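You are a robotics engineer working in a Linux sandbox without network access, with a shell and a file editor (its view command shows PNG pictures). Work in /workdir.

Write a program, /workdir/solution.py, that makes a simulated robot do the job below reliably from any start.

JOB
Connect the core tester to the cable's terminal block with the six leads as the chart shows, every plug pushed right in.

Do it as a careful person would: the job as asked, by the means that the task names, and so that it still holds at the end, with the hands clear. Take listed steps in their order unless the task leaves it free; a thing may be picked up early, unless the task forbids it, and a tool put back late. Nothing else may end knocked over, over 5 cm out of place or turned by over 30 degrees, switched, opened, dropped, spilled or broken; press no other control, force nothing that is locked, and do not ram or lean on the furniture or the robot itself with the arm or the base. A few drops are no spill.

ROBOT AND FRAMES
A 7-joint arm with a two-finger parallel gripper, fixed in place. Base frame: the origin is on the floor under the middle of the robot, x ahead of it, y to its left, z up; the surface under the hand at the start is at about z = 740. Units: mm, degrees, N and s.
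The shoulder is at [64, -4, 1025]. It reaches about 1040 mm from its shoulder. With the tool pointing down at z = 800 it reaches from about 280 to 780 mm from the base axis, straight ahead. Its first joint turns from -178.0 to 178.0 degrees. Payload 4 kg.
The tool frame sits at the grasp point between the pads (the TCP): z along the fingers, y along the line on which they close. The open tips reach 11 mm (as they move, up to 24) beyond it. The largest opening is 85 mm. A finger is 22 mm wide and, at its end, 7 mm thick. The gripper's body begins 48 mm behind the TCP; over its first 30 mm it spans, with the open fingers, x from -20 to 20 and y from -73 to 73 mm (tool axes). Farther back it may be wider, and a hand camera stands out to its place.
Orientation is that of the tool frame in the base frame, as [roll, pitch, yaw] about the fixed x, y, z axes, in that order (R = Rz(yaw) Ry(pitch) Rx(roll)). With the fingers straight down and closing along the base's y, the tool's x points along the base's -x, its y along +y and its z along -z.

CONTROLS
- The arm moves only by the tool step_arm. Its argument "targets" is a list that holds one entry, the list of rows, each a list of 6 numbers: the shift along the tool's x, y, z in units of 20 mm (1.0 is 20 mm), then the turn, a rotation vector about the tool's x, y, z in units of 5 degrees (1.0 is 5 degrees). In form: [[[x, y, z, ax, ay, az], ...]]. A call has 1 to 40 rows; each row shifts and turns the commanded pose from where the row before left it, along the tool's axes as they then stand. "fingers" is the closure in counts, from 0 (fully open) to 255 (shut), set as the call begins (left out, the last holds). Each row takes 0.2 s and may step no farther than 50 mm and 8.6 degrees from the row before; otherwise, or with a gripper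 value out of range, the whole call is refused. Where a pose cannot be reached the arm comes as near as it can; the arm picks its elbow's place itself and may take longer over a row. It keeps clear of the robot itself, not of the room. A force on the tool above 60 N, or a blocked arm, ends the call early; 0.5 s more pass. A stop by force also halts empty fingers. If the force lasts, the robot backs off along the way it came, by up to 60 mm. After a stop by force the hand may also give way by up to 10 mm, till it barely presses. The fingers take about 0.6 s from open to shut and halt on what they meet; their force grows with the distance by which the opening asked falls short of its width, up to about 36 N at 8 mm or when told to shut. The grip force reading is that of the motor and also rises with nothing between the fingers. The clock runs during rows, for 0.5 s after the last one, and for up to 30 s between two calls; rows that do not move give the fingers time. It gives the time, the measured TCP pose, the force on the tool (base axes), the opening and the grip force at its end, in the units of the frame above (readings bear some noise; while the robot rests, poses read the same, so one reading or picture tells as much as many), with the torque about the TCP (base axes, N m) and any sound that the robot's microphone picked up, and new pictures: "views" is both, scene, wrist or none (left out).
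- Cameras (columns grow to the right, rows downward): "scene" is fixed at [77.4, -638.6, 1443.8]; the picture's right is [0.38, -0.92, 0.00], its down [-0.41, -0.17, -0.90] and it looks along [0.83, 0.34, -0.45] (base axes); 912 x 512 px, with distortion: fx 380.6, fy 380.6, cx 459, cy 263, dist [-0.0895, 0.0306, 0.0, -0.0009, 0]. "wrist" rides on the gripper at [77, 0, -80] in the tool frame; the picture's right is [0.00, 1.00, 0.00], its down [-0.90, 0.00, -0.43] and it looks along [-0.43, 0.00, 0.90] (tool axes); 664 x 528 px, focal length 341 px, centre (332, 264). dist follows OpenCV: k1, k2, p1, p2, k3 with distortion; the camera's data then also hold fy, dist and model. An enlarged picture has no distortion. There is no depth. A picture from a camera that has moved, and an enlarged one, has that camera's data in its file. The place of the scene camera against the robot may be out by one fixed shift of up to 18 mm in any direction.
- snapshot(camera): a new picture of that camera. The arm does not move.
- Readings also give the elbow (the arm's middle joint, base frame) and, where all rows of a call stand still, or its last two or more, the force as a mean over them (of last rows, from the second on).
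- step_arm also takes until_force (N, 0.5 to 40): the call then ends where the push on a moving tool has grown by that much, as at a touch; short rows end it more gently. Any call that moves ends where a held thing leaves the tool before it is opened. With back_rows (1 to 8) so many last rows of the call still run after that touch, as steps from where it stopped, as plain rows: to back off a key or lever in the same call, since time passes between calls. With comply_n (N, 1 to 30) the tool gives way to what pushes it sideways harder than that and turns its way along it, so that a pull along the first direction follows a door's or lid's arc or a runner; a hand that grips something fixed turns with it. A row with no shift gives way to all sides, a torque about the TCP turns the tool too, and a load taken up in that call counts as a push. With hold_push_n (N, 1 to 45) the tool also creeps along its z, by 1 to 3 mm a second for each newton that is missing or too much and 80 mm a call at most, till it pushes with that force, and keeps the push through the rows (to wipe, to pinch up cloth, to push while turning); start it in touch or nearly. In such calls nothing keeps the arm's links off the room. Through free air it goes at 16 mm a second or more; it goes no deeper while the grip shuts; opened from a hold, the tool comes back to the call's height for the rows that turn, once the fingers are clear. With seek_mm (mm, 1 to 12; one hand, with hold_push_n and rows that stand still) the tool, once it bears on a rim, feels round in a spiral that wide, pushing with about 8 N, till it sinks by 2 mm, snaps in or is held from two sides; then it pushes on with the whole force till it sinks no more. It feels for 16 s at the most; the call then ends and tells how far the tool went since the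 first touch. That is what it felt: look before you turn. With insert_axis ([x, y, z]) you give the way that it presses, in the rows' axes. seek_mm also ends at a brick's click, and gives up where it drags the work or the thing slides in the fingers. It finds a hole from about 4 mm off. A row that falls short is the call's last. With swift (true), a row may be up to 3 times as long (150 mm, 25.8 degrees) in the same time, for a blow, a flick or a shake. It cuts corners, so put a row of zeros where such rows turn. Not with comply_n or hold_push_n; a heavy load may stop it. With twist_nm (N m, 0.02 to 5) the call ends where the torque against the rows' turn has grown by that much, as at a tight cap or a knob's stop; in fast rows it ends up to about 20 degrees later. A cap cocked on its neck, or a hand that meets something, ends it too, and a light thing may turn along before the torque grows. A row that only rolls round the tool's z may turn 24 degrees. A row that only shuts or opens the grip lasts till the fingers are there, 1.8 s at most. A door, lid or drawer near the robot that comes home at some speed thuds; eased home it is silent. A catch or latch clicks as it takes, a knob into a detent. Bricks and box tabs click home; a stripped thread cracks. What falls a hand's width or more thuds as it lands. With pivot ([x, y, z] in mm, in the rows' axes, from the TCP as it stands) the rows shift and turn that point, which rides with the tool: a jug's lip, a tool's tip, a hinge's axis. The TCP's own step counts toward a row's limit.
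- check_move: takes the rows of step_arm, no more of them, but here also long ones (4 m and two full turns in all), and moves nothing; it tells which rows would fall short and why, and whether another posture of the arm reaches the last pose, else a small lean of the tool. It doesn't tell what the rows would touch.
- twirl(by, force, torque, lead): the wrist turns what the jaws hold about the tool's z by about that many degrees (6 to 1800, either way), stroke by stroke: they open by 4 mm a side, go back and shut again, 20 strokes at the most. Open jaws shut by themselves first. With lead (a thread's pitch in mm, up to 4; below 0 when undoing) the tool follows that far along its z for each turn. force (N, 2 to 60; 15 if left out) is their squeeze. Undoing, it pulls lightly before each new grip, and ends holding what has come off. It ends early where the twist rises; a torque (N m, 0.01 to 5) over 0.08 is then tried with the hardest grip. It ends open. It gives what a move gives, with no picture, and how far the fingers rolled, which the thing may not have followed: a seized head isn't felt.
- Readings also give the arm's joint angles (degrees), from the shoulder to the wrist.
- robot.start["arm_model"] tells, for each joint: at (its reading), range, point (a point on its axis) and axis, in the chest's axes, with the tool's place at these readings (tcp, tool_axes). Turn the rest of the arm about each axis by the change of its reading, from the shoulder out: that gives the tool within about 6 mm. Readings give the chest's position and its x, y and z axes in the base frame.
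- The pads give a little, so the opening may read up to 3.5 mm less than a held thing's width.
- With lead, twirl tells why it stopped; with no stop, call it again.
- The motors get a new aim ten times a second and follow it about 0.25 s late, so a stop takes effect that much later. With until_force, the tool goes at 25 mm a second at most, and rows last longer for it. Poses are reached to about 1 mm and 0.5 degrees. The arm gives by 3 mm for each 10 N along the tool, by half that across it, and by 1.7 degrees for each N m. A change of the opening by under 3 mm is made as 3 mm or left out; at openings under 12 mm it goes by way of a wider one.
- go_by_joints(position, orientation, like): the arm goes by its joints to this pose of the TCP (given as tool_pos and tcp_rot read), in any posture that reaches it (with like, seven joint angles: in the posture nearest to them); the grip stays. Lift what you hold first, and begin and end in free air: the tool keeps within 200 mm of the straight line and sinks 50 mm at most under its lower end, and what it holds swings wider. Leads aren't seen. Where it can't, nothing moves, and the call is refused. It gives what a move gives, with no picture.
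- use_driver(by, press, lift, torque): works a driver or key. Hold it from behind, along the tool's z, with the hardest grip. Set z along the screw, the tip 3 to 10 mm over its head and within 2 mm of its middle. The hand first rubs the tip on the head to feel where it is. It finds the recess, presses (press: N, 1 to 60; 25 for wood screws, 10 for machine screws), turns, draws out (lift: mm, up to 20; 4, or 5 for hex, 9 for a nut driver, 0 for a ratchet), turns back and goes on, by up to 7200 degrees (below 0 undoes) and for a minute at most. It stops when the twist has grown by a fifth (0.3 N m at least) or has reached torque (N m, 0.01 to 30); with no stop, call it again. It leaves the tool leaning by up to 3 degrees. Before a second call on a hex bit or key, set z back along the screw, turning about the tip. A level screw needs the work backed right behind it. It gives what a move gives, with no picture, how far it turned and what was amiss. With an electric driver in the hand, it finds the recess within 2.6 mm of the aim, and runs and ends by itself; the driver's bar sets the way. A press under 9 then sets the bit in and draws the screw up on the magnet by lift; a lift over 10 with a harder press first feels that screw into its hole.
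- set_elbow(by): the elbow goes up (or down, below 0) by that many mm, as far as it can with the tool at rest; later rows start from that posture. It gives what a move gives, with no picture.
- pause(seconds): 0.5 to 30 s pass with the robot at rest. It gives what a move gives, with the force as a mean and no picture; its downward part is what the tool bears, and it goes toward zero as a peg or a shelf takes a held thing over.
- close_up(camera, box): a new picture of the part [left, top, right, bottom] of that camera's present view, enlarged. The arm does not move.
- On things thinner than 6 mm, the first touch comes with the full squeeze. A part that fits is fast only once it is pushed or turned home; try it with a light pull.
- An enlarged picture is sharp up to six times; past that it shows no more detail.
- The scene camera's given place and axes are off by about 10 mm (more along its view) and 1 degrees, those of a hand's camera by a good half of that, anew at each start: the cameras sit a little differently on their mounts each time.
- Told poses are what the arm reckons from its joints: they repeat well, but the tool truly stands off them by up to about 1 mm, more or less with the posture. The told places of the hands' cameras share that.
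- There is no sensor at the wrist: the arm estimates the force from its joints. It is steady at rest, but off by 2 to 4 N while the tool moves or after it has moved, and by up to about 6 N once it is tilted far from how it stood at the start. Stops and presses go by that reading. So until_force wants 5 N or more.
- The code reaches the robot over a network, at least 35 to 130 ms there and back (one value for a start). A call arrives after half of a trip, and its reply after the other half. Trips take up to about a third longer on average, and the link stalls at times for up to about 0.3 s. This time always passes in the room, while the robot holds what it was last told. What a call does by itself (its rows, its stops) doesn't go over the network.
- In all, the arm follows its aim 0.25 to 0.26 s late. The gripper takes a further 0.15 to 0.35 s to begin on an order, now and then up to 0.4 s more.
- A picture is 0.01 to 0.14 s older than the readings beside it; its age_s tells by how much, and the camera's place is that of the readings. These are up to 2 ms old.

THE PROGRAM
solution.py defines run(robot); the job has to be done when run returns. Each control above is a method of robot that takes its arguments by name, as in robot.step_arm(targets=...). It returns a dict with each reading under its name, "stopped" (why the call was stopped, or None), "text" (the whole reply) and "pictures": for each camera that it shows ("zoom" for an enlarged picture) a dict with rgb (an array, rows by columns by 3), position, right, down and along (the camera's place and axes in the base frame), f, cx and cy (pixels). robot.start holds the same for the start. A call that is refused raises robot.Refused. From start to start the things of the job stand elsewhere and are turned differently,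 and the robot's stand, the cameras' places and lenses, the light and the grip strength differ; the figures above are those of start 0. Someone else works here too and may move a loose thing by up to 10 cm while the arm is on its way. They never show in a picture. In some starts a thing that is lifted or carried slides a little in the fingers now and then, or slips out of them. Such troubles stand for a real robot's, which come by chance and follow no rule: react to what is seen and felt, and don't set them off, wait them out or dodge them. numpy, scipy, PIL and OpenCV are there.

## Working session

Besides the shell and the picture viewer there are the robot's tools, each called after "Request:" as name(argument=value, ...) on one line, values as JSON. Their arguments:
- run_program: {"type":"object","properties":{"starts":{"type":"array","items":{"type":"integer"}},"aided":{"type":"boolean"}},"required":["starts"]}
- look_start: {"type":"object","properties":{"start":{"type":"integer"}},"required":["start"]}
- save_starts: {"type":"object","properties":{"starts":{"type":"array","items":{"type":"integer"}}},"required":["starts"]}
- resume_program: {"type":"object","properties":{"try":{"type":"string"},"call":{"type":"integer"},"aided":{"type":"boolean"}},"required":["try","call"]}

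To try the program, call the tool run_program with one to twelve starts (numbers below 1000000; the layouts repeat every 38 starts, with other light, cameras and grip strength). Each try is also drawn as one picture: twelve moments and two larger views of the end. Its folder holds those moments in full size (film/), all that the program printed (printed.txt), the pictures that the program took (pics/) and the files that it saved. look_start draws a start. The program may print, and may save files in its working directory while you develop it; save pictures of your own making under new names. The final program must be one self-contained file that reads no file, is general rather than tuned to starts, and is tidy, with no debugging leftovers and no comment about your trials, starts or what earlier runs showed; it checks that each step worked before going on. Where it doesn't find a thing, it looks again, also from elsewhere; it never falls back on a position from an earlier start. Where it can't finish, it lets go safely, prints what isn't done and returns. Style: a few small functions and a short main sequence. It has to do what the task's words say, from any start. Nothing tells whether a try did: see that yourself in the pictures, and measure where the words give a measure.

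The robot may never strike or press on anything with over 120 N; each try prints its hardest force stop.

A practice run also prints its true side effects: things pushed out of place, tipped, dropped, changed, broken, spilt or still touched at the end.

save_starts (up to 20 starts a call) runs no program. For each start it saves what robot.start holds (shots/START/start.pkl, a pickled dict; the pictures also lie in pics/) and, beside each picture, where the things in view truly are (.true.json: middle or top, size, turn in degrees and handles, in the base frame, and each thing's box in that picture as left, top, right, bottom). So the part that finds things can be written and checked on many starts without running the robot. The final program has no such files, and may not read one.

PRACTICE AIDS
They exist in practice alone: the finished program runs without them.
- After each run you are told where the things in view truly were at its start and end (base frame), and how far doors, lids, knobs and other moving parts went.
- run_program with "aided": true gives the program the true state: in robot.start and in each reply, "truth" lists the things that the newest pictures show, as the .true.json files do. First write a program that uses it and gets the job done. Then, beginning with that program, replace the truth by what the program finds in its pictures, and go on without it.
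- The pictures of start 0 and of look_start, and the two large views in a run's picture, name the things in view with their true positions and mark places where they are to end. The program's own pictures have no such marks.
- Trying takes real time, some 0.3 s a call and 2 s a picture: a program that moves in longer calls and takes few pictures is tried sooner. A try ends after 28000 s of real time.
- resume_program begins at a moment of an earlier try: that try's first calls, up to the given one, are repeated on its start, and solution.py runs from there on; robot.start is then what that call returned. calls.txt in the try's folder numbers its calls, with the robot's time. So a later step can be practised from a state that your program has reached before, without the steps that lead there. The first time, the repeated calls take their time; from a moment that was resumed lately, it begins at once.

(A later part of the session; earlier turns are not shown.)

```bash
cd /workdir && cat parts/p2_boxes.py
```

```text
# ---------------------------------------------------------------- colours

HUES = {"red": (-25, 11), "orange": (11, 34), "yellow": (34, 80), "green": (100, 170), "blue": (198, 245)}


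def colour_masks(rgb, grey):
    """A mask for each lead colour and one for gold; grey is the colour of the bench."""
    hue, sat, val = cv2.split(cv2.cvtColor(np.float32(rgb / grey), cv2.COLOR_RGB2HSV))
    vivid = (sat * val > 0.42) & (sat > 0.24)
    masks = {name: vivid & ((hue - low) % 360 < high - low) for name, (low, high) in HUES.items()}
    masks["white"] = ~vivid & (val * (1 - sat) > min(1.55, 225 / grey.max()))
    masks["gold"] = (sat * val > 0.2) & (val > 1.2) & (hue > 30) & (hue < 80)
    return masks


def edge_field(image, blur, floor):
    """Each pixel's edge strength (0 to 1) and direction, as the cosine and sine of twice its angle."""
    smooth = cv2.GaussianBlur(np.float32(image), (0, 0), blur)
    gx, gy = (cv2.Sobel(smooth, -1, *d, scale=blur / 3.2) for d in ((1, 0), (0, 1)))
    xx, yy, xy = (gx * gx).sum(2), (gy * gy).sum(2), (gx * gy).sum(2)
    return np.dstack([xx - yy, 2 * xy]) / (xx + yy + floor ** 2)[..., None]


# ---------------------------------------------------------------- tester and terminal block

@dataclass
class Panel:
    """The front of a box: the middle of its row of sockets and the way plugs go in."""
    at: np.ndarray
    heading: float

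    def point(self, forward=0.0, left=0.0, up=0.0):
        return (self.at + np.multiply.outer(forward, ahead(self.heading))
                + np.multiply.outer(left, ahead(self.heading + 90)) + np.multiply.outer(up, UP))

    def local(self, points):
        return (points - self.at) @ np.column_stack([ahead(self.heading), ahead(self.heading + 90), UP])

    def socket(self, index):
        return self.point(left=(2.5 - index) * SOCKET_PITCH)


def spot_tester(view):
    """The tester's panel from its row of coloured rings, or None."""
    masks = colour_masks(view.rgb, np.full(3, 110.0))
    spots = {}
    for name in HUES:
        _, _, stats, centres = cv2.connectedComponentsWithStats(np.uint8(masks[name]))
        small = (stats[:, 4] > 25) & (stats[:, 2:4].max(1) < 60) & (view.rays(centres)[:, 2] < -0.2)
        spots[COLOURS.index(name)] = view.on_plane(centres[small], UP * SOCKET_Z)
    best, best_score = None, 3.0
    for left, right in ((0, 3), (1, 5), (0, 5), (1, 3), (0, 2), (2, 5)):
        for a in spots[left]:
            for b in spots[right]:
                step = (b - a) / (right - left)
                if abs(np.linalg.norm(step) - SOCKET_PITCH) > 3:
                    continue
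                panel = Panel(a + step * (2.5 - left), bearing(step) + 90)
                misses = [np.linalg.norm(seen - panel.socket(k), axis=1).min(initial=99) for k, seen in spots.items()]
                below = view.sample(panel.point(left=np.linspace(-80, 80, 17)[None], up=-24.0))
                score = np.clip(1.1 - (np.array(misses) / 8) ** 2, 0, None).sum()
                if score > best_score and np.median(below) < 110 and panel.local(view.at)[0] < -50:
                    best, best_score = panel, score
    return best


def ring_scores(view, panel, half_width, half_height, step):
    """How well a socket's ring fits, on a grid over the panel's plane."""
    margin = 14
    across = np.arange(-half_width - margin, half_width + margin + step / 2, step)
    down = np.arange(-half_height - margin, half_height + margin + step / 2, step)
    field = edge_field(view.sample(panel.point(left=-across[None], up=-down[:, None])), 0.5 / step + 0.5, 25)
    x, y = np.meshgrid(*[np.arange(-margin, margin + step / 2, step)] * 2)
    weight = np.exp(-0.5 * ((np.hypot(x, y) - RING_RADIUS) / max(0.4, 0.7 * step)) ** 2)
    angle = 2 * np.arctan2(y, x)
    ring = np.dstack([weight * np.cos(angle), weight * np.sin(angle)]) / weight.sum()
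    return cv2.matchTemplate(field, np.float32(ring), cv2.TM_CCORR)


def spot_row(view, guess):
    """How well six rings fit the picture near the guess, and the panel where they fit best."""
    best, pitch, within = (0.0, guess), int(SOCKET_PITCH), 14
    for forward in range(-18, 19, 6):
        for turn in (-3, 0, 3):
            panel = Panel(guess.point(forward), guess.heading + turn)
            scores = ring_scores(view, panel, within + 2.5 * pitch, 40, 1.0)
            rings = np.stack([scores[:, k * pitch:k * pitch + 2 * within + 1] for k in range(6)])
            total = np.sqrt(np.clip(rings, 0, None)).mean(0) ** 2
            row, column = np.unravel_index(total.argmax(), total.shape)
            if total.max() > best[0]:
                pixel = view.project(panel.point(left=within - column, up=40 - row))
                best = (total.max(), Panel(view.on_plane(pixel, panel.at), panel.heading))
    return best


def sight_ring(view, panel, index, within=7):
    """The pixel of a socket's middle, or None where its ring does not show whole."""
    centre = Panel(panel.socket(index), panel.heading)
    scores = ring_scores(view, centre, within, within, 0.25)
    fine = cv2.resize(scores, None, fx=5, fy=5, interpolation=cv2.INTER_CUBIC)
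    down, right = (np.array(np.unravel_index(fine.argmax(), fine.shape)) - 2) / 20 - within
    return view.project(centre.point(left=-right, up=-down)) if scores.max() > 0.5 else None


def finger_seam(view, at, axes):
    """A pixel on the seam between the shut fingers: a dark line with the same look on both sides."""
    across, along = np.meshgrid(np.arange(-330, 331) / 10, np.arange(-4.0, 19.0))
    strip = view.sample(at + np.dstack([np.full_like(across, 11), across, along]) @ axes.T)
    windows = sliding_window_view(np.log(np.median(strip.mean(2), axis=0) + 5), 221)
    offsets = np.arange(-110, 111) / 10
    seam, flanks = np.exp(-(offsets / 1.0) ** 2), np.exp(-((np.abs(offsets) - 3) / 1.2) ** 2)
    darkness = windows @ (flanks / flanks.sum() - seam / seam.sum())
    coarse = (darkness - 1.5 * np.abs(windows - windows[:, ::-1]).mean(1)).argmax()
    darkness[np.abs(np.arange(len(darkness)) - coarse) > 12] = -np.inf
    return view.project(at + axes @ [11, darkness.argmax() / 10 - 22, 7])


def adjust(mount, panels, sightings, seams):
    """Fit the camera's mount and both panels to the sightings of sockets and of the fingers' seam."""
    def unpack(x):
        return x[:6], [Panel(np.array([*x[k:k + 2], SOCKET_Z]), x[k + 2]) for k in (6, 9)]

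    def misfit(x):
        mount, panels = unpack(x)
        errors = [mount[:3] / 4, mount[3:] / 0.5]
        for picture, which, index, pixel in sightings:
            view, socket = View(picture, mount), panels[which].socket(index)
            errors.append((view.project(socket) - pixel) / view.f * np.linalg.norm(socket - view.at) / 0.6)
        for picture, pixel, at, axes in seams:
            seam = View(picture, mount).on_plane(pixel, at + 11 * axes[:, 0], axes[:, 0])
            errors.append([(seam - at) @ axes[:, 1] / 0.15])
        return np.concatenate(errors)

    start = np.concatenate([mount] + [[*p.at[:2], p.heading] for p in panels])
    fit = least_squares(misfit, start, loss="soft_l1")
    return *unpack(fit.x), 0.6 * float(np.median(np.abs(fit.fun[6:])))


def search_tester(hand):
    """Sweep the camera over the bench till the tester shows."""
    hand.take_posture(30.0)
    for reach in (0, 70):
        for azimuth in (30, 55, 5, -20, -45, -70, 80, 105):
            here = bearing(hand.at)
            arc = np.linspace(here, azimuth, int(abs(azimuth - here) / 30) + 2)[1:]
            hand.reach(*[rest_pose(a).shifted(reach * ahead(a)) for a in arc], speed=200)
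            tester = spot_tester(hand.look())
            if tester:
                return tester
    raise GiveUp("the tester was not found")


def find_panels(hand):
    """Find the tester and the block beside it, and calibrate the hand camera on their sockets."""
    tester = search_tester(hand)
    for back, left in ((140, -113), (110, -150), (170, -150)):
        pose = Pose(tester.point(-back, left, 170), tester.heading, 30.0)
        if pose.reachable and hand.reach(pose):
            view = hand.look()
            fit, tester = spot_row(view, tester)
            block_fit, block = spot_row(view, Panel(tester.point(left=-BOX_SPACING), tester.heading))
            panels = min(fit, block_fit) > 0.3 and calibrate(hand, [tester, block])
            if panels:
                return panels
    raise GiveUp("the sockets of the tester and the block could not be measured")


def calibrate(hand, panels):
    """Look at the sockets from several sides; the panels as measured, or None."""
    pictures = []
    for which, back, up, turn, tilt in ((1, 110, 150, 0, 20), (1, 40, 150, 30, 0), (1, 60, 100, 0, 20),
                                        (0, 60, 100, 0, 20), (0, 50, 170, -30, 0), (0, 85, 120, 0, 32)):
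        heading = panels[which].heading + turn
        hand.reach(Pose(panels[which].at - back * ahead(heading) + up * UP, heading, tilt))
        pictures.append(hand.look().picture)
    hand.reach(Pose(panels[0].point(-135, -60, 60), panels[0].heading, 0.0))
    hand.grip(0.0)
    shut, at, axes, seams = hand.look().picture, hand.at, hand.axes, []
    hand.grip(85.0)
    for within in (13, 13, 5):
        sightings = [(picture, w, k, pixel) for picture in pictures for w in (0, 1) for k in range(6)
                     if (pixel := sight_ring(View(picture, hand.mount), panels[w], k, within)) is not None]
        hand.mount, panels, error = adjust(hand.mount, panels, sightings, seams)
        seams = [(shut, finger_seam(View(shut, hand.mount), at, axes), at, axes)]
    trace("calibrated", len(sightings), round(error, 2), hand.mount.round(2), panels)
    every_picture = len({id(s[0]) for s in sightings}) == len(pictures)
    return panels if error < 1.0 and every_picture and len({s[1:3] for s in sightings}) >= 10 else None
```

```bash
cd /workdir && cat parts/p25_plugs.py parts/p3_world.py
```

```text
# ---------------------------------------------------------------- plugs

def prism(sides, *rings):
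    turn = np.arange(sides) * 2 * np.pi / sides
    return np.array([[along, radius * np.cos(a), radius * np.sin(a)] for along, radius in rings for a in turn])


# Sleeve, body and pin of a plug, along its axis from its middle.
PIN_TIP, BODY_FRONT, SHOULDER_AT, SLEEVE_END, PLUG_RADIUS = 28.0, 10.0, -18.0, -28.0, 7.0
PLUG_PARTS = (prism(10, (SLEEVE_END, 2.8), (SHOULDER_AT, 4.4)),
              prism(8, (SHOULDER_AT, 6.05), (SHOULDER_AT + 0.7, 6.75), (BODY_FRONT, 6.75)),
              prism(12, (BODY_FRONT, 2.1), (PIN_TIP, 2.1)))
LYING_Z, CORD_RADIUS = BENCH + 6.8, 2.5


@dataclass(eq=False)
class Plug:
    colour: str
    at: np.ndarray
    heading: float
    pitch: float = 0.0
    roll: float = 0.0
    fit: float = 0.0
    sight: object = None

    @property
    def axes(self):
        return Rotation.from_euler("xyz", [self.roll, -self.pitch, self.heading], degrees=True).as_matrix()

    def point(self, along):
        return self.at + along * self.axes[:, 0]

    def moved(self, by):
        """Shifted forward, left and up, and turned in heading, pitch and roll."""
        at = self.at + by[0] * ahead(self.heading) + by[1] * ahead(self.heading + 90) + by[2] * UP
        return replace(self, at=at, heading=self.heading + by[3], pitch=self.pitch + by[4], roll=self.roll + by[5])


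def outline(view, plug, pin=True, flanks=True):
    """Points of the plug on its outline in the picture, and the outline's normals there."""
    hulls, points, normals = [], [], []
    for corners in PLUG_PARTS:
        pixels = np.float32(view.project(plug.at + corners @ plug.axes.T))
        order = cv2.convexHull(pixels, returnPoints=False).ravel()
        hulls.append((corners[order], pixels[order]))
    spacing = 1.2 * view.f / np.linalg.norm(plug.at - view.at)
    for corners, pixels in hulls:
        for a, b, p, q in zip(corners, np.roll(corners, 1, 0), pixels, np.roll(pixels, 1, 0)):
            count = int(np.linalg.norm(q - p) / spacing + 0.7) if max(a[0], b[0]) > SLEEVE_END else 0
            for part in (np.arange(count) + 0.5) / max(count, 1):
                pixel = tuple(map(float, p + (q - p) * part))
                if all(other is pixels or cv2.pointPolygonTest(other, pixel, True) < -spacing / 3 for _, other in hulls):
                    points.append(a + (b - a) * part)
                    normals.append(unit(q - p)[::-1] * [1, -1])
    points, normals = np.array(points).reshape(-1, 3), np.array(normals).reshape(-1, 2)
    on_flank = np.abs(points[:, 0] - (SHOULDER_AT + BODY_FRONT) / 2) < (BODY_FRONT - SHOULDER_AT) / 2 - 0.8
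    shown = (pin | (points[:, 0] < BODY_FRONT + 0.1)) & (flanks | ~on_flank)
    return points[shown], normals[shown]


def shading_free(rgb):
    """The picture in channels where changes of colour count for more than changes of shade."""
    logs = np.log(cv2.GaussianBlur(np.float32(rgb), (0, 0), 0.8) + 25)
    return logs - 0.7 * logs.mean(2, keepdims=True)


def fit_plug(view, image, guess, slack, **shown):
    """Move the guess, within about the slack of each of its six ways, till its outline lies on edges."""
    change, scale = np.zeros(6), view.f / np.linalg.norm(guess.at - view.at)

    def pixels(by):
        plug = guess.moved(by)
        return view.project(plug.at + points @ plug.axes.T)

    for reach in (2.0, 1.2, 0.7, 0.5):
        points, normals = outline(view, guess.moved(change), **shown)
        if len(points) < 12:
            return replace(guess, fit=0.0)
        steps = np.linspace(-1, 1, 25) * max(reach * scale, 2.0)
        here = pixels(change)
        line = np.float32(here[:, None] + normals[:, None] * steps[:, None])
        profile = cv2.remap(image, line[..., 0], line[..., 1], cv2.INTER_CUBIC, borderMode=cv2.BORDER_REPLICATE)
        slope = np.linalg.norm(np.gradient(profile, steps, axis=1), axis=2)
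        peak = (slope * np.exp(-0.8 * np.linspace(-1, 1, 25) ** 2)).argmax(1)
        near = np.exp(-0.5 * ((steps - steps[peak, None]) / 1.2) ** 2) * slope ** 2 + 1e-12
        miss = (near * steps).sum(1) / near.sum(1) / scale
        weight = np.minimum(slope.max(1) / 0.04, 1.0) ** 2
        moves = np.stack([((pixels(change + 0.1 * way) - here) * normals).sum(1) for way in np.eye(6)], 1) / (0.1 * scale)
        step = np.zeros(6)
        for _ in range(5):
            trust = weight / (1 + ((miss - moves @ step) / (0.3 * reach + 0.6 / scale)) ** 2)
            stiff = (moves.T * trust) / 0.3 ** 2
            step = np.linalg.solve(stiff @ moves + np.diag(1 / np.square(slack)), stiff @ miss - change / np.square(slack))
        change = change + step
    return replace(guess.moved(change), fit=float(trust.mean()))


# Probes on a plug as seen from any side: along, across, and what it counts to find its colour there.
PROBES = np.array([(s, t, 1.0) for s in (-15, -10, -4, 2, 7) for t in (-4.5, 0, 4.5)]
                  + [(-22, 0, 1.0), (-26, 0, 1.5), (-32, 0, 1.5), (-37, 0, 1.0), (34, 0, -1.0), (38, 0, -1.0)]
                  + [(s, t, -1.0) for s in (-28, -24, 17, 21, 26) for t in (-6.5, 6.5)]
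                  + [(s, t, -0.5) for s in (-14, -4, 6) for t in (-10, 10)])
PIN_PROBES = np.array([(s, 0, 1.5) for s in (18, 22, 25)])


def plug_scores(view, masks, colour, middles, headings):
    """How much each place and heading looks like a plug of that colour, 1 at the most."""
    along = np.array([ahead(h) for h in headings])[None, :, None]
    across = unit(np.cross(along, (middles - view.at)[:, None, None]))
    total = 0.0
    for probes, mask in ((PROBES, masks[colour]), (PIN_PROBES, masks["gold"])):
        points = middles[:, None, None] + along * probes[:, :1] + across * probes[:, 1:2]
        found = view.sample(points.reshape(len(middles), -1, 3), mask).reshape(points.shape[:3])
        total = total + found @ probes[:, 2]
    return total / (PROBES[:, 2].clip(0).sum() + PIN_PROBES[:, 2].sum())


def lying_plugs(view, masks, seen):
    """The plugs that lie on the bench where the picture shows it."""
    image, plugs, headings = shading_free(view.rgb), [], np.arange(0.0, 360.0, 10.0)
    soft = {name: cv2.GaussianBlur(np.float32(mask), (0, 0), 0.7) for name, mask in masks.items()}
    soft["yellow"] = np.maximum(soft["yellow"], soft["gold"] - soft["orange"])

    def fitted(guess):
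        plug = fit_plug(view, image, guess, [3, 3, 0.4, 10, 1, 5])
        return replace(plug, fit=plug.fit * plug_scores(view, soft, plug.colour, plug.at[None], [plug.heading])[0, 0])

    for colour in COLOURS:
        depth = cv2.distanceTransform(np.uint8(soft[colour] > 0.4), cv2.DIST_L2, 5)
        rows, columns = np.nonzero((depth > 2) & seen)
        middles = view.on_plane(np.column_stack([columns, rows]), LYING_Z * UP)
        middles = middles[depth[rows, columns] * np.linalg.norm(middles - view.at, axis=1) / view.f > 4.0]
        middles = middles[np.unique(np.round(middles / 1.5), axis=0, return_index=True)[1]][:3000]
        scores = plug_scores(view, soft, colour, middles, headings) if len(middles) else np.zeros((1, 1))
        while scores.max() > 0.62:
            place, turn = np.unravel_index(scores.argmax(), scores.shape)
            guess = Plug(colour, middles[place], headings[turn])
            plugs += [fitted(guess), fitted(guess.moved([-8, 0, 0, 180, 0, 0]))]
            offset = (middles - guess.at) @ guess.axes
            scores[(np.abs(offset[:, 0] + 4) < 24) & (np.abs(offset[:, 1]) < 10)] = 0
    return distinct(sorted((p for p in plugs if p.fit > 0.5), key=lambda p: -p.fit))


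def distinct(plugs):
    """Of plugs in the same place, only the first."""
    return [p for k, p in enumerate(plugs) if all(np.linalg.norm(p.point(-4) - q.point(-4)) > 11 for q in plugs[:k])]


# ---------------------------------------------------------------- room for the hand

TRAVEL_Z = BENCH + 180


def finger_reach(opening):
    """How far the fingertips stand beyond the TCP."""
    return 24.0 - 13.0 * (opening / 85.0) ** 2.2


def hand_balls(opening):
    """The hand as balls in the tool frame, a row of x, y, z and radius for each."""
    half, tip = opening / 2, finger_reach(opening)
    knuckle = 58 + opening / 9
    half_hand = [(x, half + 3.7, tip - back, 3.7) for x in (-7.5, 0, 7.5) for back in (3.7, 10)]
    half_hand += [(x, half + 7, tip - back, 7) for x in (-4, 4) for back in (17, 26, 35)]
    half_hand += [(x, half + 9 - (half - 4) * s, tip - 47 - 52 * s, 8) for x in (-12, 12) for s in (0, 0.3, 0.6)]
    half_hand += [(0, (half + 26) * (1 - s) + knuckle * s, (tip - 52) * (1 - s) - 66 * s, 10) for s in (0, 0.33, 0.66, 1)]
    half_hand += [(0, 22, -68, 21), (0, 42, -72, 14)]
    balls = half_hand + [(x, -y, z, r) for x, y, z, r in half_hand]
    balls += [(0, 0, -68, 21), (0, 0, -112, 40), (84, 0, -95, 32), (55, 0, -165, 48)]
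    return np.array(balls + [(0, 0, -z, 48) for z in (150, 200, 250, 310)])


class Bench:
    """The bench in the frame of the two boxes: what stands on it and where the hand fits."""
    FRONT, BACK, SIDE, CELL = -310.0, 390.0, 640.0, 2.5
    COIL, COIL_RADIUS, COIL_HEIGHT = np.array([245.0, -310.0]), 128.0, 85.0
    # Tester, block, cable tail, chart foot, chart (twice) and back rim, as low and high corners.
    SOLIDS = np.array([[[0, 5, -9], [115, 221, 136]], [[0, -221, -9], [92, -5, 101]],
                       [[90, -230, -9], [260, -90, 70]], [[125, -50, -9], [390, 400, 12]],
                       [[135, -70, 0], [390, 440, 260]], [[190, -70, 0], [390, 450, 420]],
                       [[385, -650, -9], [420, 650, 90]]], float)

    def __init__(self, tester, block):
        self.panels = tester, block
        self.frame = Panel((tester.at + block.at) / 2 - (SOCKET_Z - BENCH) * UP,
                           bearing(tester.at - block.at) - 90)
        self.plugged, self.loose, self.failures, self.under, self.moves = set(), [], [], Counter(), 0
        self.cells = self.frame.point(np.arange(self.FRONT, 150, self.CELL)[:, None],
                                      np.arange(-self.SIDE, self.SIDE, self.CELL)[None], CORD_RADIUS)
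        self.taken = np.zeros(self.cells.shape[:2], bool)

    def socket(self, colour, end):
        """The socket for a lead's end (0 at the tester, 1 at the block), as a panel of its own."""
        number, terminal = CHART[colour]
        panel = self.panels[end]
        return Panel(panel.socket(TERMINALS.index(terminal) if end else number - 1), panel.heading)

    def open_ends(self, colour):
        return [end for end in (0, 1) if (colour, end) not in self.plugged]

    def slack(self, colour, points, trail):
        """How much cord is to spare with a lead held at those points, that far from its loose plug."""
        for end in (0, 1):
            if (colour, end) in self.plugged:
                return TETHER - trail - np.linalg.norm(points - self.socket(colour, end).at, axis=-1)
        return np.full(np.shape(points)[:-1], TETHER)

    def failures_near(self, plug):
        return sum(colour == plug.colour and np.linalg.norm(at - plug.at) < 11 for colour, at in self.failures)

    def free_around(self, points):
        """How far points are from the nearest lead, as last seen."""
        free = cv2.distanceTransform(np.uint8(~self.taken), cv2.DIST_L2, 5) * self.CELL
        cell = (self.frame.local(points)[..., :2] - [self.FRONT, -self.SIDE]) / self.CELL
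        cell = np.clip(cell.round().astype(int), 0, np.array(free.shape) - 1)
        return free[cell[..., 0], cell[..., 1]]

    def solids(self):
        middles = [self.frame.local(self.socket(*which).at) for which in self.plugged]
        return np.array([*self.SOLIDS, *([middle + [-40, -7, -7], middle + [0, 7, 7]] for middle in middles)])

    def distance(self, points, with_plugs=True):
        """How far points are from everything that stands on the bench."""
        local = self.frame.local(points)
        low, high = np.moveaxis(self.solids() if with_plugs else self.SOLIDS, 1, 0)
        beyond = np.maximum(low - local[..., None, :], local[..., None, :] - high)
        to_solids = np.linalg.norm(np.maximum(beyond, 0), axis=-1) + np.minimum(beyond.max(-1), 0)
        to_coil = np.maximum(np.linalg.norm(local[..., :2] - self.COIL, axis=-1) - self.COIL_RADIUS,
                             local[..., 2] - self.COIL_HEIGHT)
        return np.minimum(to_solids.min(-1), to_coil)

    def clearance(self, pose, opening):
        balls = hand_balls(opening)
        centres = pose.at + balls[:, :3] @ pose.axes.T
        camera_gap = (centres[:, 2] - balls[:, 3])[balls[:, 3] > 30].min() - BENCH
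        return min((self.distance(centres) - balls[:, 3]).min(), camera_gap)

    def in_sight(self, points, eye):
        parts = np.linspace(0.02, 1, 40) ** 2
        return self.distance(points[..., None, :] + (eye - points)[..., None, :] * parts[:, None], False).min(-1) > 0


def route_is_free(bench, poses, opening, margin):
    for start, end in zip(poses, poses[1:]):
        count = int(max(np.linalg.norm(end.at - start.at) / 15, abs(end.heading - start.heading) / 8)) + 1
        for pose in (start.towards(end, k / count) for k in range(1, count + 1)):
            if not pose.reachable or bench.clearance(pose, opening) < margin:
                return False
    return True


def raised(pose, height):
    return pose.shifted(UP * max(height - pose.at[2], 0))


def travel(hand, bench, goal, opening):
    """Take the empty hand to a pose, by the first of a few routes that is free."""
    def hub(pose):
        forward, left, _ = bench.frame.local(pose.at)
        at = bench.frame.point(min(forward, -110), left)
        return Pose(ahead(bearing(at)) * np.clip(np.hypot(*at[:2]), 450, 620) + UP * 950, pose.heading, 10.0)

    if hand.pose.at[2] < TRAVEL_Z - 50:
        hand.move(raised(hand.pose, TRAVEL_Z - 50))
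    if not hand.in_posture:
        hand.move(hub(hand.pose), rest_pose(bearing(hand.pose.at)))
        hand.take_posture(bearing(hand.at))
    start, over = hand.pose, raised(goal, TRAVEL_Z - 50)
    routes = ([over], [raised(start, TRAVEL_Z), raised(goal, TRAVEL_Z)], [raised(start, TRAVEL_Z), hub(goal), over],
              [raised(start, TRAVEL_Z), hub(start), hub(start.towards(goal, 0.5)), hub(goal), over])
    widest = max(opening, hand.opening)
    route = next((r for r in routes if route_is_free(bench, [start, *r], widest, 8)), routes[-1])
    return hand.reach(*route, goal, speed=200, opening=opening)


def viewpoint(bench, target, distances, shun=()):
    """A pose from which the camera has the target in the free upper part of its picture."""
    options = []
    for turn in range(-105, 106, 15):
        for tilt in (0.0, 10.0, 20.0, 32.0):
            for rank, distance in enumerate(distances):
                axes = tool_axes(bench.frame.heading + turn, tilt)
                eye = target - distance * axes @ [-0.26, 0, 0.966]
                cost = abs(turn) / 60 + tilt / 12 + rank
                cost += sum(5 * np.exp(-np.linalg.norm(eye - used) / (0.3 * distance)) for used in shun)
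                options.append((cost, eye, Pose(eye - axes @ CAMERA_IN_TOOL, bench.frame.heading + turn, tilt)))
    best, best_cost = None, np.inf
    around = target + 30 * np.array([[0, 0, 0], [1, 0, 0], [-1, 0, 0], [0, 1, 0], [0, -1, 0]])
    around = around[bench.distance(around, False) > 6]
    for cost, eye, pose in sorted(options, key=lambda option: option[0]):
        if cost < best_cost and pose.reachable and bench.clearance(pose, 40) > 20:
            cost += 10 * (~bench.in_sight(around, eye)).sum() / max(len(around), 1)
            if cost < best_cost:
                best, best_cost = pose, cost
    return best
```

```bash
cd /workdir && cat parts/p4_leads.py
```

```text
# ---------------------------------------------------------------- finding the leads

SURVEY_SPOTS = [(-170, 330), (0, 400), (20, 270), (-150, 0), (-170, -330), (0, -400), (20, -270)]
FINGER_THICKNESS, TETHER = 7.4, 450.0


class Sight:
    """What a picture shows of the bench top."""

    def __init__(self, hand, bench):
        self.view, self.moves = hand.look(), bench.moves
        self.open = self.open_bench(hand, bench)
        grey = np.median(self.view.rgb[self.open], 0) if self.open.sum() > 500 else np.full(3, 110.0)
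        self.masks = colour_masks(self.view.rgb, grey)
        self.clutter = np.float32(np.any([self.masks[colour] for colour in COLOURS], 0))

    def open_bench(self, hand, bench):
        """The pixels where neither the fingers nor anything that stands there hides the bench."""
        view = self.view
        pixels = np.dstack(np.meshgrid(*map(np.arange, view.rgb.shape[1::-1])))
        points = view.on_plane(pixels, BENCH * UP)
        forward, left, _ = np.moveaxis(bench.frame.local(points), -1, 0)
        mask = np.uint8((forward > bench.FRONT + 4) & (forward < bench.BACK) & (np.abs(left) < bench.SIDE - 5)
                        & (np.linalg.norm(points - view.at, axis=-1) < 600) & (view.rays(pixels)[..., 2] < 0)
                        & (pixels[..., 1] < view.project(hand.at + hand.axes @ [11, 0, 24])[1] - 4))
        for low, high in bench.solids():
            grid = np.meshgrid(*np.linspace(np.maximum(low - 2, [-np.inf, -np.inf, 0]), high + 2, 7).T)
            inside = bench.frame.point(*(axis.ravel() for axis in grid))
            inside = inside[(inside - view.at) @ view.axes[:, 2] > 20]
            if len(inside):
                cv2.fillConvexPoly(mask, cv2.convexHull(np.int32(view.project(inside))), 0)
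        return mask > 0

    def shows(self, plug):
        ends = np.array([[plug.point(along) for along in (SLEEVE_END - 10, 0, PIN_TIP)]])
        return np.linalg.norm(plug.at - self.view.at) < 480 and self.view.sample(ends, np.float32(self.open)).min() > 0.9

    def room_beside(self, at, heading, radius):
        """The clear width to the left and to the right of something round that lies there."""
        ray, side = at - self.view.at, ahead(heading + 90)
        own = radius * np.hypot(1, ray @ side / ray[2]) + 1.2 + 1.5 * np.linalg.norm(ray) / self.view.f
        across = np.arange(own, radius + 24)
        line = at + np.arange(-14, 14)[:, None, None] * ahead(heading)
        taken = [(self.view.sample(line + across[:, None] * way, self.clutter) > 0.5).sum(0) > 1 for way in (side, -side)]
        return np.array([across[row].min(initial=radius + 24) for row in taken]) - radius

    def crossings(self):
        """For each place where two leads cross, the colours of the lower and the upper one."""
        masks = {colour: without_specks(self.masks[colour] & self.open, 120) for colour in COLOURS}
        for pair in combinations(COLOURS, 2):
            count, contacts = cv2.connectedComponents(grown(grown(masks[pair[0]], 2) & grown(masks[pair[1]], 2), 3))
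            for contact in (contacts == k for k in range(1, count)):
                parts = [cv2.connectedComponents(without_specks(masks[colour] & grown(contact, 8), 25))[1] for colour in pair]
                first, second = (len(set(labels[contact]) - {0}) for labels in parts)
                if min(first, second) > 0 and first != second:
                    yield pair if first > second else pair[::-1]


def grown(mask, by):
    return cv2.dilate(np.uint8(mask), np.ones((2 * by + 1, 2 * by + 1)))


def without_specks(mask, size):
    _, labels, stats, _ = cv2.connectedComponentsWithStats(np.uint8(mask))
    return np.uint8((labels > 0) & (stats[labels, 4] > size))


def look_over(hand, bench):
    """Take a picture and bring the list of loose plugs up to date."""
    sight = Sight(hand, bench)
    found = [replace(plug, sight=sight) for plug in lying_plugs(sight.view, sight.masks, sight.open)]
    kept = [plug for plug in bench.loose if not sight.shows(plug)]
    bench.loose = [plug for plug in distinct(found + kept) if bench.open_ends(plug.colour)]
    bench.under.update(sight.crossings())
    shown = sight.view.sample(bench.cells, np.float32(sight.open)) > 0.5
    bench.taken[shown] = sight.view.sample(bench.cells, sight.clutter)[shown] > 0.5
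    trace("   sees", [(p.colour, *bench.frame.local(p.at)[:2].round().tolist(), round(wrap(p.heading - bench.frame.heading)), round(float(p.fit), 2)) for p in found])
    note("sight", loose=[(p.colour, p.at, p.heading, p.fit) for p in found], plugged=set(bench.plugged))
    return sight


def inspect(hand, bench, target, distances=(340, 280, 220), shun=()):
    pose = viewpoint(bench, target, distances, shun)
    if pose is None:
        return None
    travel(hand, bench, pose, 30.0)
    return look_over(hand, bench)


def twin_of(bench, plug):
    return next((p for p in bench.loose if p.colour == plug.colour and np.linalg.norm(p.at - plug.at) > 11), None)


def effort(bench, plug):
    """Lower for plugs that are easy to take, lie on top and are in the way of the others."""
    (forward, left, _), twin = bench.frame.local(plug.at), twin_of(bench, plug)
    outer = twin is not None and abs(bench.frame.local(twin.at)[1]) < abs(left)
    above = sum(bench.under[plug.colour, other] > bench.under[other, plug.colour]
                for other in COLOURS if bench.open_ends(other))
    return (abs(left) / 100 + forward / 200 + outer + 2.5 * above + 1.5 * bench.failures_near(plug)
            + (plan_grasp(bench, plug) is None) + 5 * max(0.7 - plug.fit, 0))


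def next_plug(hand, bench):
    """The plug to deal with next, freshly seen: the other end of a begun lead comes first."""
    begun = [colour for colour in COLOURS if len(bench.open_ends(colour)) == 1]
    for wanted in (begun, COLOURS) if begun else (COLOURS,):
        spots, eyes = [bench.frame.point(*spot) for spot in 2 * SURVEY_SPOTS], []
        while spots:
            plug = min((p for p in bench.loose if p.colour in wanted), key=lambda p: effort(bench, p), default=None)
            if plug is None:
                spot = min(range(min(len(spots), (len(spots) - 1) % len(SURVEY_SPOTS) + 1)),
                           key=lambda k: np.linalg.norm(spots[k] - hand.at))
                sight = inspect(hand, bench, spots.pop(spot), shun=eyes)
                eyes += [sight.view.at] if sight else []
            elif plug.sight.moves == bench.moves:
                return plug
            else:
                bench.loose.remove(plug)
                inspect(hand, bench, plug.point(-40))
    raise GiveUp("no more plugs could be found")


# ---------------------------------------------------------------- taking hold

def pinch(bench, sight, at, heading, radius, tilts, height, least_play=2.5):
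    """Pose and opening for the fingers round something that lies along the heading, or None."""
    gaps = sight.room_beside(at, heading, radius)
    if gaps.min() < FINGER_THICKNESS + least_play:
        return None
    play = np.minimum((gaps - FINGER_THICKNESS) / 2, 6.0)
    opening = 2 * radius + play.sum()
    for tilt in tilts:
        axes = tool_axes(heading, tilt)
        tips = at + ahead(heading + 90) * (play[0] - play[1]) / 2
        tips[2] = BENCH + height + 11 * np.sin(np.radians(tilt))
        pose = Pose(tips - axes[:, 2] * finger_reach(2 * radius), heading, tilt)
        above = pose.shifted(75 * UP)
        if pose.reachable and above.reachable and min(bench.clearance(p, opening) for p in (pose, above)) > 6:
            return pose, opening
    return None


def plan_grasp(bench, plug):
    return pinch(bench, plug.sight, plug.point(-8.5), plug.heading, PLUG_RADIUS, (15.0, 19.0, 23.0, 27.0, 11.0), 1.3)


def come_down(hand, pose, opening):
    """Lower the open fingers round something and shut them; the width that they hold."""
    hand.reach(pose.shifted(16 * UP), opening=opening, within=0.9)
    if not hand.move(pose, speed=25, until_force=12) and hand.at[2] > pose.at[2] + 2.5:
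        return 0.0
    if hand.at[2] > pose.at[2] + 0.8 and hand.force[2] < 6:
        hand.move(hand.pose.shifted(UP * (pose.at[2] - hand.at[2])))
    return hand.grip(0.0)


def let_go(hand, opening):
    hand.grip(opening)
    hand.move(hand.pose.shifted(-40 * hand.pose.axes[:, 2]), speed=80)


@dataclass
class Hold:
    """A plug in the fingers: where it was when the hand was at that pose."""
    plug: Plug
    pose: Pose

    def plug_with(self, pose):
        at = pose.at + pose.axes @ self.pose.axes.T @ (self.plug.at - self.pose.at)
        return replace(self.plug, at=at, heading=self.plug.heading + pose.heading - self.pose.heading,
                       pitch=self.plug.pitch + pose.tilt - self.pose.tilt)

    def pose_for(self, socket, depth):
        """The pose that has the plug in line with the socket and its tip that deep inside."""
        turned = Pose(self.pose.at, self.pose.heading + socket.heading - self.plug.heading,
                      np.clip(self.pose.tilt - self.plug.pitch, 11, 33))
        return turned.shifted(socket.point(depth) - self.plug_with(turned).point(PIN_TIP))

    def tip(self, hand, socket):
        """The pin's tip: how deep in the socket, and how far left of its axis and above it."""
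        return socket.local(self.plug_with(hand.measured).point(PIN_TIP))


def holds_plug(hand):
    return 11.0 < hand.width < 15.5


def pick_up(hand, bench, plug):
    """Look at the plug from close by and grasp it; the hold, or None."""
    pose, opening = plan_grasp(bench, plug)
    hovers = [pose.shifted(80 * UP + forward * ahead(pose.heading)) for forward in (18, 9, 0)]
    travel(hand, bench, next((p for p in hovers if p.reachable and bench.clearance(p, 30) > 6), hovers[-1]), opening)
    bench.loose = [other for other in bench.loose if other is not plug]
    sight = look_over(hand, bench)
    plug = next((p for p in bench.loose if p.sight is sight and p.colour == plug.colour
                 and np.linalg.norm(p.at - plug.at) < 15 and abs(wrap(p.heading - plug.heading)) < 30), None)
    plan = plug and plan_grasp(bench, plug)
    if not plan:
        return None
    bench.moves += 1
    come_down(hand, *plan)
    if not holds_plug(hand):
        let_go(hand, plan[1] + 3)
        return None
    bench.loose.remove(plug)
    pose = hand.measured
    centred = plug.at - ((plug.at - pose.at) @ pose.axes[:, 1]) * pose.axes[:, 1]
    return Hold(replace(plug, at=centred, heading=pose.heading, pitch=0.0), pose)


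def follow_cord(sight, plug):
    """Follow the cord from its plug; where it lies alone: its length so far, the place and the way back."""
    own = np.float32(sight.masks[plug.colour] & sight.open)
    likely = np.maximum(own, 0.45 * np.maximum(sight.clutter, ~sight.open))
    turn, bend = (a.ravel() for a in np.meshgrid(np.arange(-30.0, 31, 5), np.arange(-12.0, 13, 3)))
    at, heading, unseen = plug.point(SLEEVE_END) * [1, 1, 0] + (BENCH + CORD_RADIUS) * UP, plug.heading + 180, 0
    for length in np.arange(6.0, 300, 6) - SLEEVE_END:
        ways = np.moveaxis(ahead(heading + turn[:, None] + bend[:, None] * np.arange(8)), 0, -1)
        arcs, sides = at + 3 * ways.cumsum(1), np.cross(UP, ways)
        cover = np.mean([sight.view.sample(arcs + off * sides, likely) for off in (-1.7, 0, 1.7)], (0, 2))
        best = (cover - (turn / 90) ** 2 - (bend / 45) ** 2).argmax()
        at, heading, across = arcs[best, 1], bearing(ways[best, 1] + ways[best, 2]), np.arange(-7, 7.1, 0.5)
        profile = sight.view.sample(at + across[None, :, None] * sides[best, 1], own)[0]
        unseen = 0 if profile[10:-10].max() > 0.5 else unseen + 1
        if unseen > 7:
            return
        if not unseen and 3 < 0.5 * profile.sum() < 8:
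            at = at + (across @ profile / profile.sum()) * sides[best, 1]
            yield length, at, heading + 180


def plan_laying(hand_pose, bench, plug, trail, facing):
    """The hand's pose for laying down, at a free place, a plug that it holds that far behind its middle.

    facing is the plug's heading as it trails from the fingers.
    """
    places = bench.cells[10:100:6, ::6].reshape(-1, 3)
    turns = np.array([0.0, -25, 25, -50, 50])
    ways = ahead(facing + turns).T
    ends = places[:, None] + trail * ways
    free = np.min([bench.free_around(ends + along * ways) for along in (-25, -10, 10, 25)], 0)
    cost = (np.linalg.norm(places - hand_pose.at, axis=1)[:, None] / 120 + np.abs(turns) / 80
            + np.maximum(42 - free, 0) / 8 + np.maximum(18 - bench.free_around(places), 0)[:, None] / 10
            + np.abs(wrap(facing + turns - bench.frame.heading)) / 90)
    forward, left, _ = np.moveaxis(bench.frame.local(ends), -1, 0)
    cost += np.clip(forward + 150, 0, None) * np.interp(np.abs(left), [230, 330], [1 / 25, 1 / 120])
    for _, at in bench.failures + [(None, plug.at)]:
        cost += 3 * np.exp(-(np.linalg.norm(ends - at, axis=-1) / 35) ** 2)
    cost[bench.slack(plug.colour, places, trail) < min(40, bench.slack(plug.colour, hand_pose.at, trail))] += 99
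    cost[(forward < bench.FRONT + 45) | (bench.distance(ends) < 55)] += 99
    for place, turn in zip(*np.unravel_index(cost.argsort(None)[:min((cost < 99).sum(), 1500)], cost.shape)):
        pose = Pose(places[place] * [1, 1, 0] + hand_pose.at * UP, hand_pose.heading + turns[turn], hand_pose.tilt)
        takings = [Pose(ends[place, turn] + along * ways[turn] + 25 * UP, facing + turns[turn], 19.0) for along in (-14, 12)]
        if pose.reachable and all(p.reachable and bench.clearance(p, 30) > 18 for p in (pose, *takings)):
            return pose
    return None


def expect(bench, plug, at):
    """Note where a plug that was moved should be looked for."""
    bench.loose = [p for p in bench.loose if np.linalg.norm(p.at - plug.at) > 11]
    bench.loose.append(replace(plug, at=at * [1, 1, 0] + LYING_Z * UP))


def plan_tow(bench, sight, plug):
    """A pinch on the plug's cord or pin, the hand's route for laying the plug elsewhere, and that place."""
    holds = [(*place, CORD_RADIUS + 1, 2.5) for place in follow_cord(sight, plug) if place[0] > 42][::2]
    if sight.shows(plug):
        holds.insert(4, (-26.0, plug.point(26), plug.heading, 2.0, 0.0))
    tries = 0
    for trail, at, facing, radius, play in holds:
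        heading = bearing(at) + wrap(2 * (facing - bearing(at))) / 2
        plan = pinch(bench, sight, at, heading, radius, (4.0, 12.0, 19.0, 26.0), 0.5, play)
        laying = plan and plan_laying(plan[0], bench, plug, trail, facing)
        if laying:
            way, sag = ahead(facing + laying.heading - heading), np.clip(trail, 15, 140)
            for height in (0.75 * sag + 25, 30):
                route = [plan[0].shifted(30 * UP), plan[0].towards(laying, 0.3).shifted(height * UP),
                         laying.shifted(height * UP + 0.5 * sag * way), laying.shifted(8 * UP)]
                slack = min(bench.slack(plug.colour, pose.at, trail) for pose in route[1:])
                if route_is_free(bench, route, 5, 5) and (slack > 10 or height == 30):
                    return plan, route, laying.at + trail * way
        tries += bool(plan)
        if tries > 14:
            break
    return None


def tow(hand, bench, plug):
    """Pinch the lead and bring its plug to where the hand can take it; give way where it pulls taut."""
    eyes = []
    for behind in (70, 130, 30, 190):
        sight = inspect(hand, bench, plug.point(-behind), (300, 240, 360), eyes)
        eyes += [sight.view.at] if sight else []
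        plan = sight and plan_tow(bench, sight, plug)
        note("towplan", plug=plug, plan=plan and (plan[0][0].at, plan[1][-1].at, plan[2]))
        if plan:
            (pose, opening), route, landing = plan
            trace("tow", plug.colour, bench.frame.local(plug.at).round(), "by", bench.frame.local(pose.at).round(), "to", bench.frame.local(route[-1].at).round(), "lands", bench.frame.local(landing).round())
            travel(hand, bench, pose.shifted(50 * UP), opening)
            bench.moves += 1
            if 0.8 < come_down(hand, pose, opening) < 8:
                if not hand.move(*route, speed=90, until_force=12):
                    eased = hand.pose.towards(pose, 0.25)
                    hand.move(eased.shifted((route[-1].at[2] - eased.at[2]) * UP), speed=60)
                    landing = plug.at
                expect(bench, plug, landing)
            let_go(hand, max(opening + 3, 22))
            return
    trace("no tow for", plug.colour)
```

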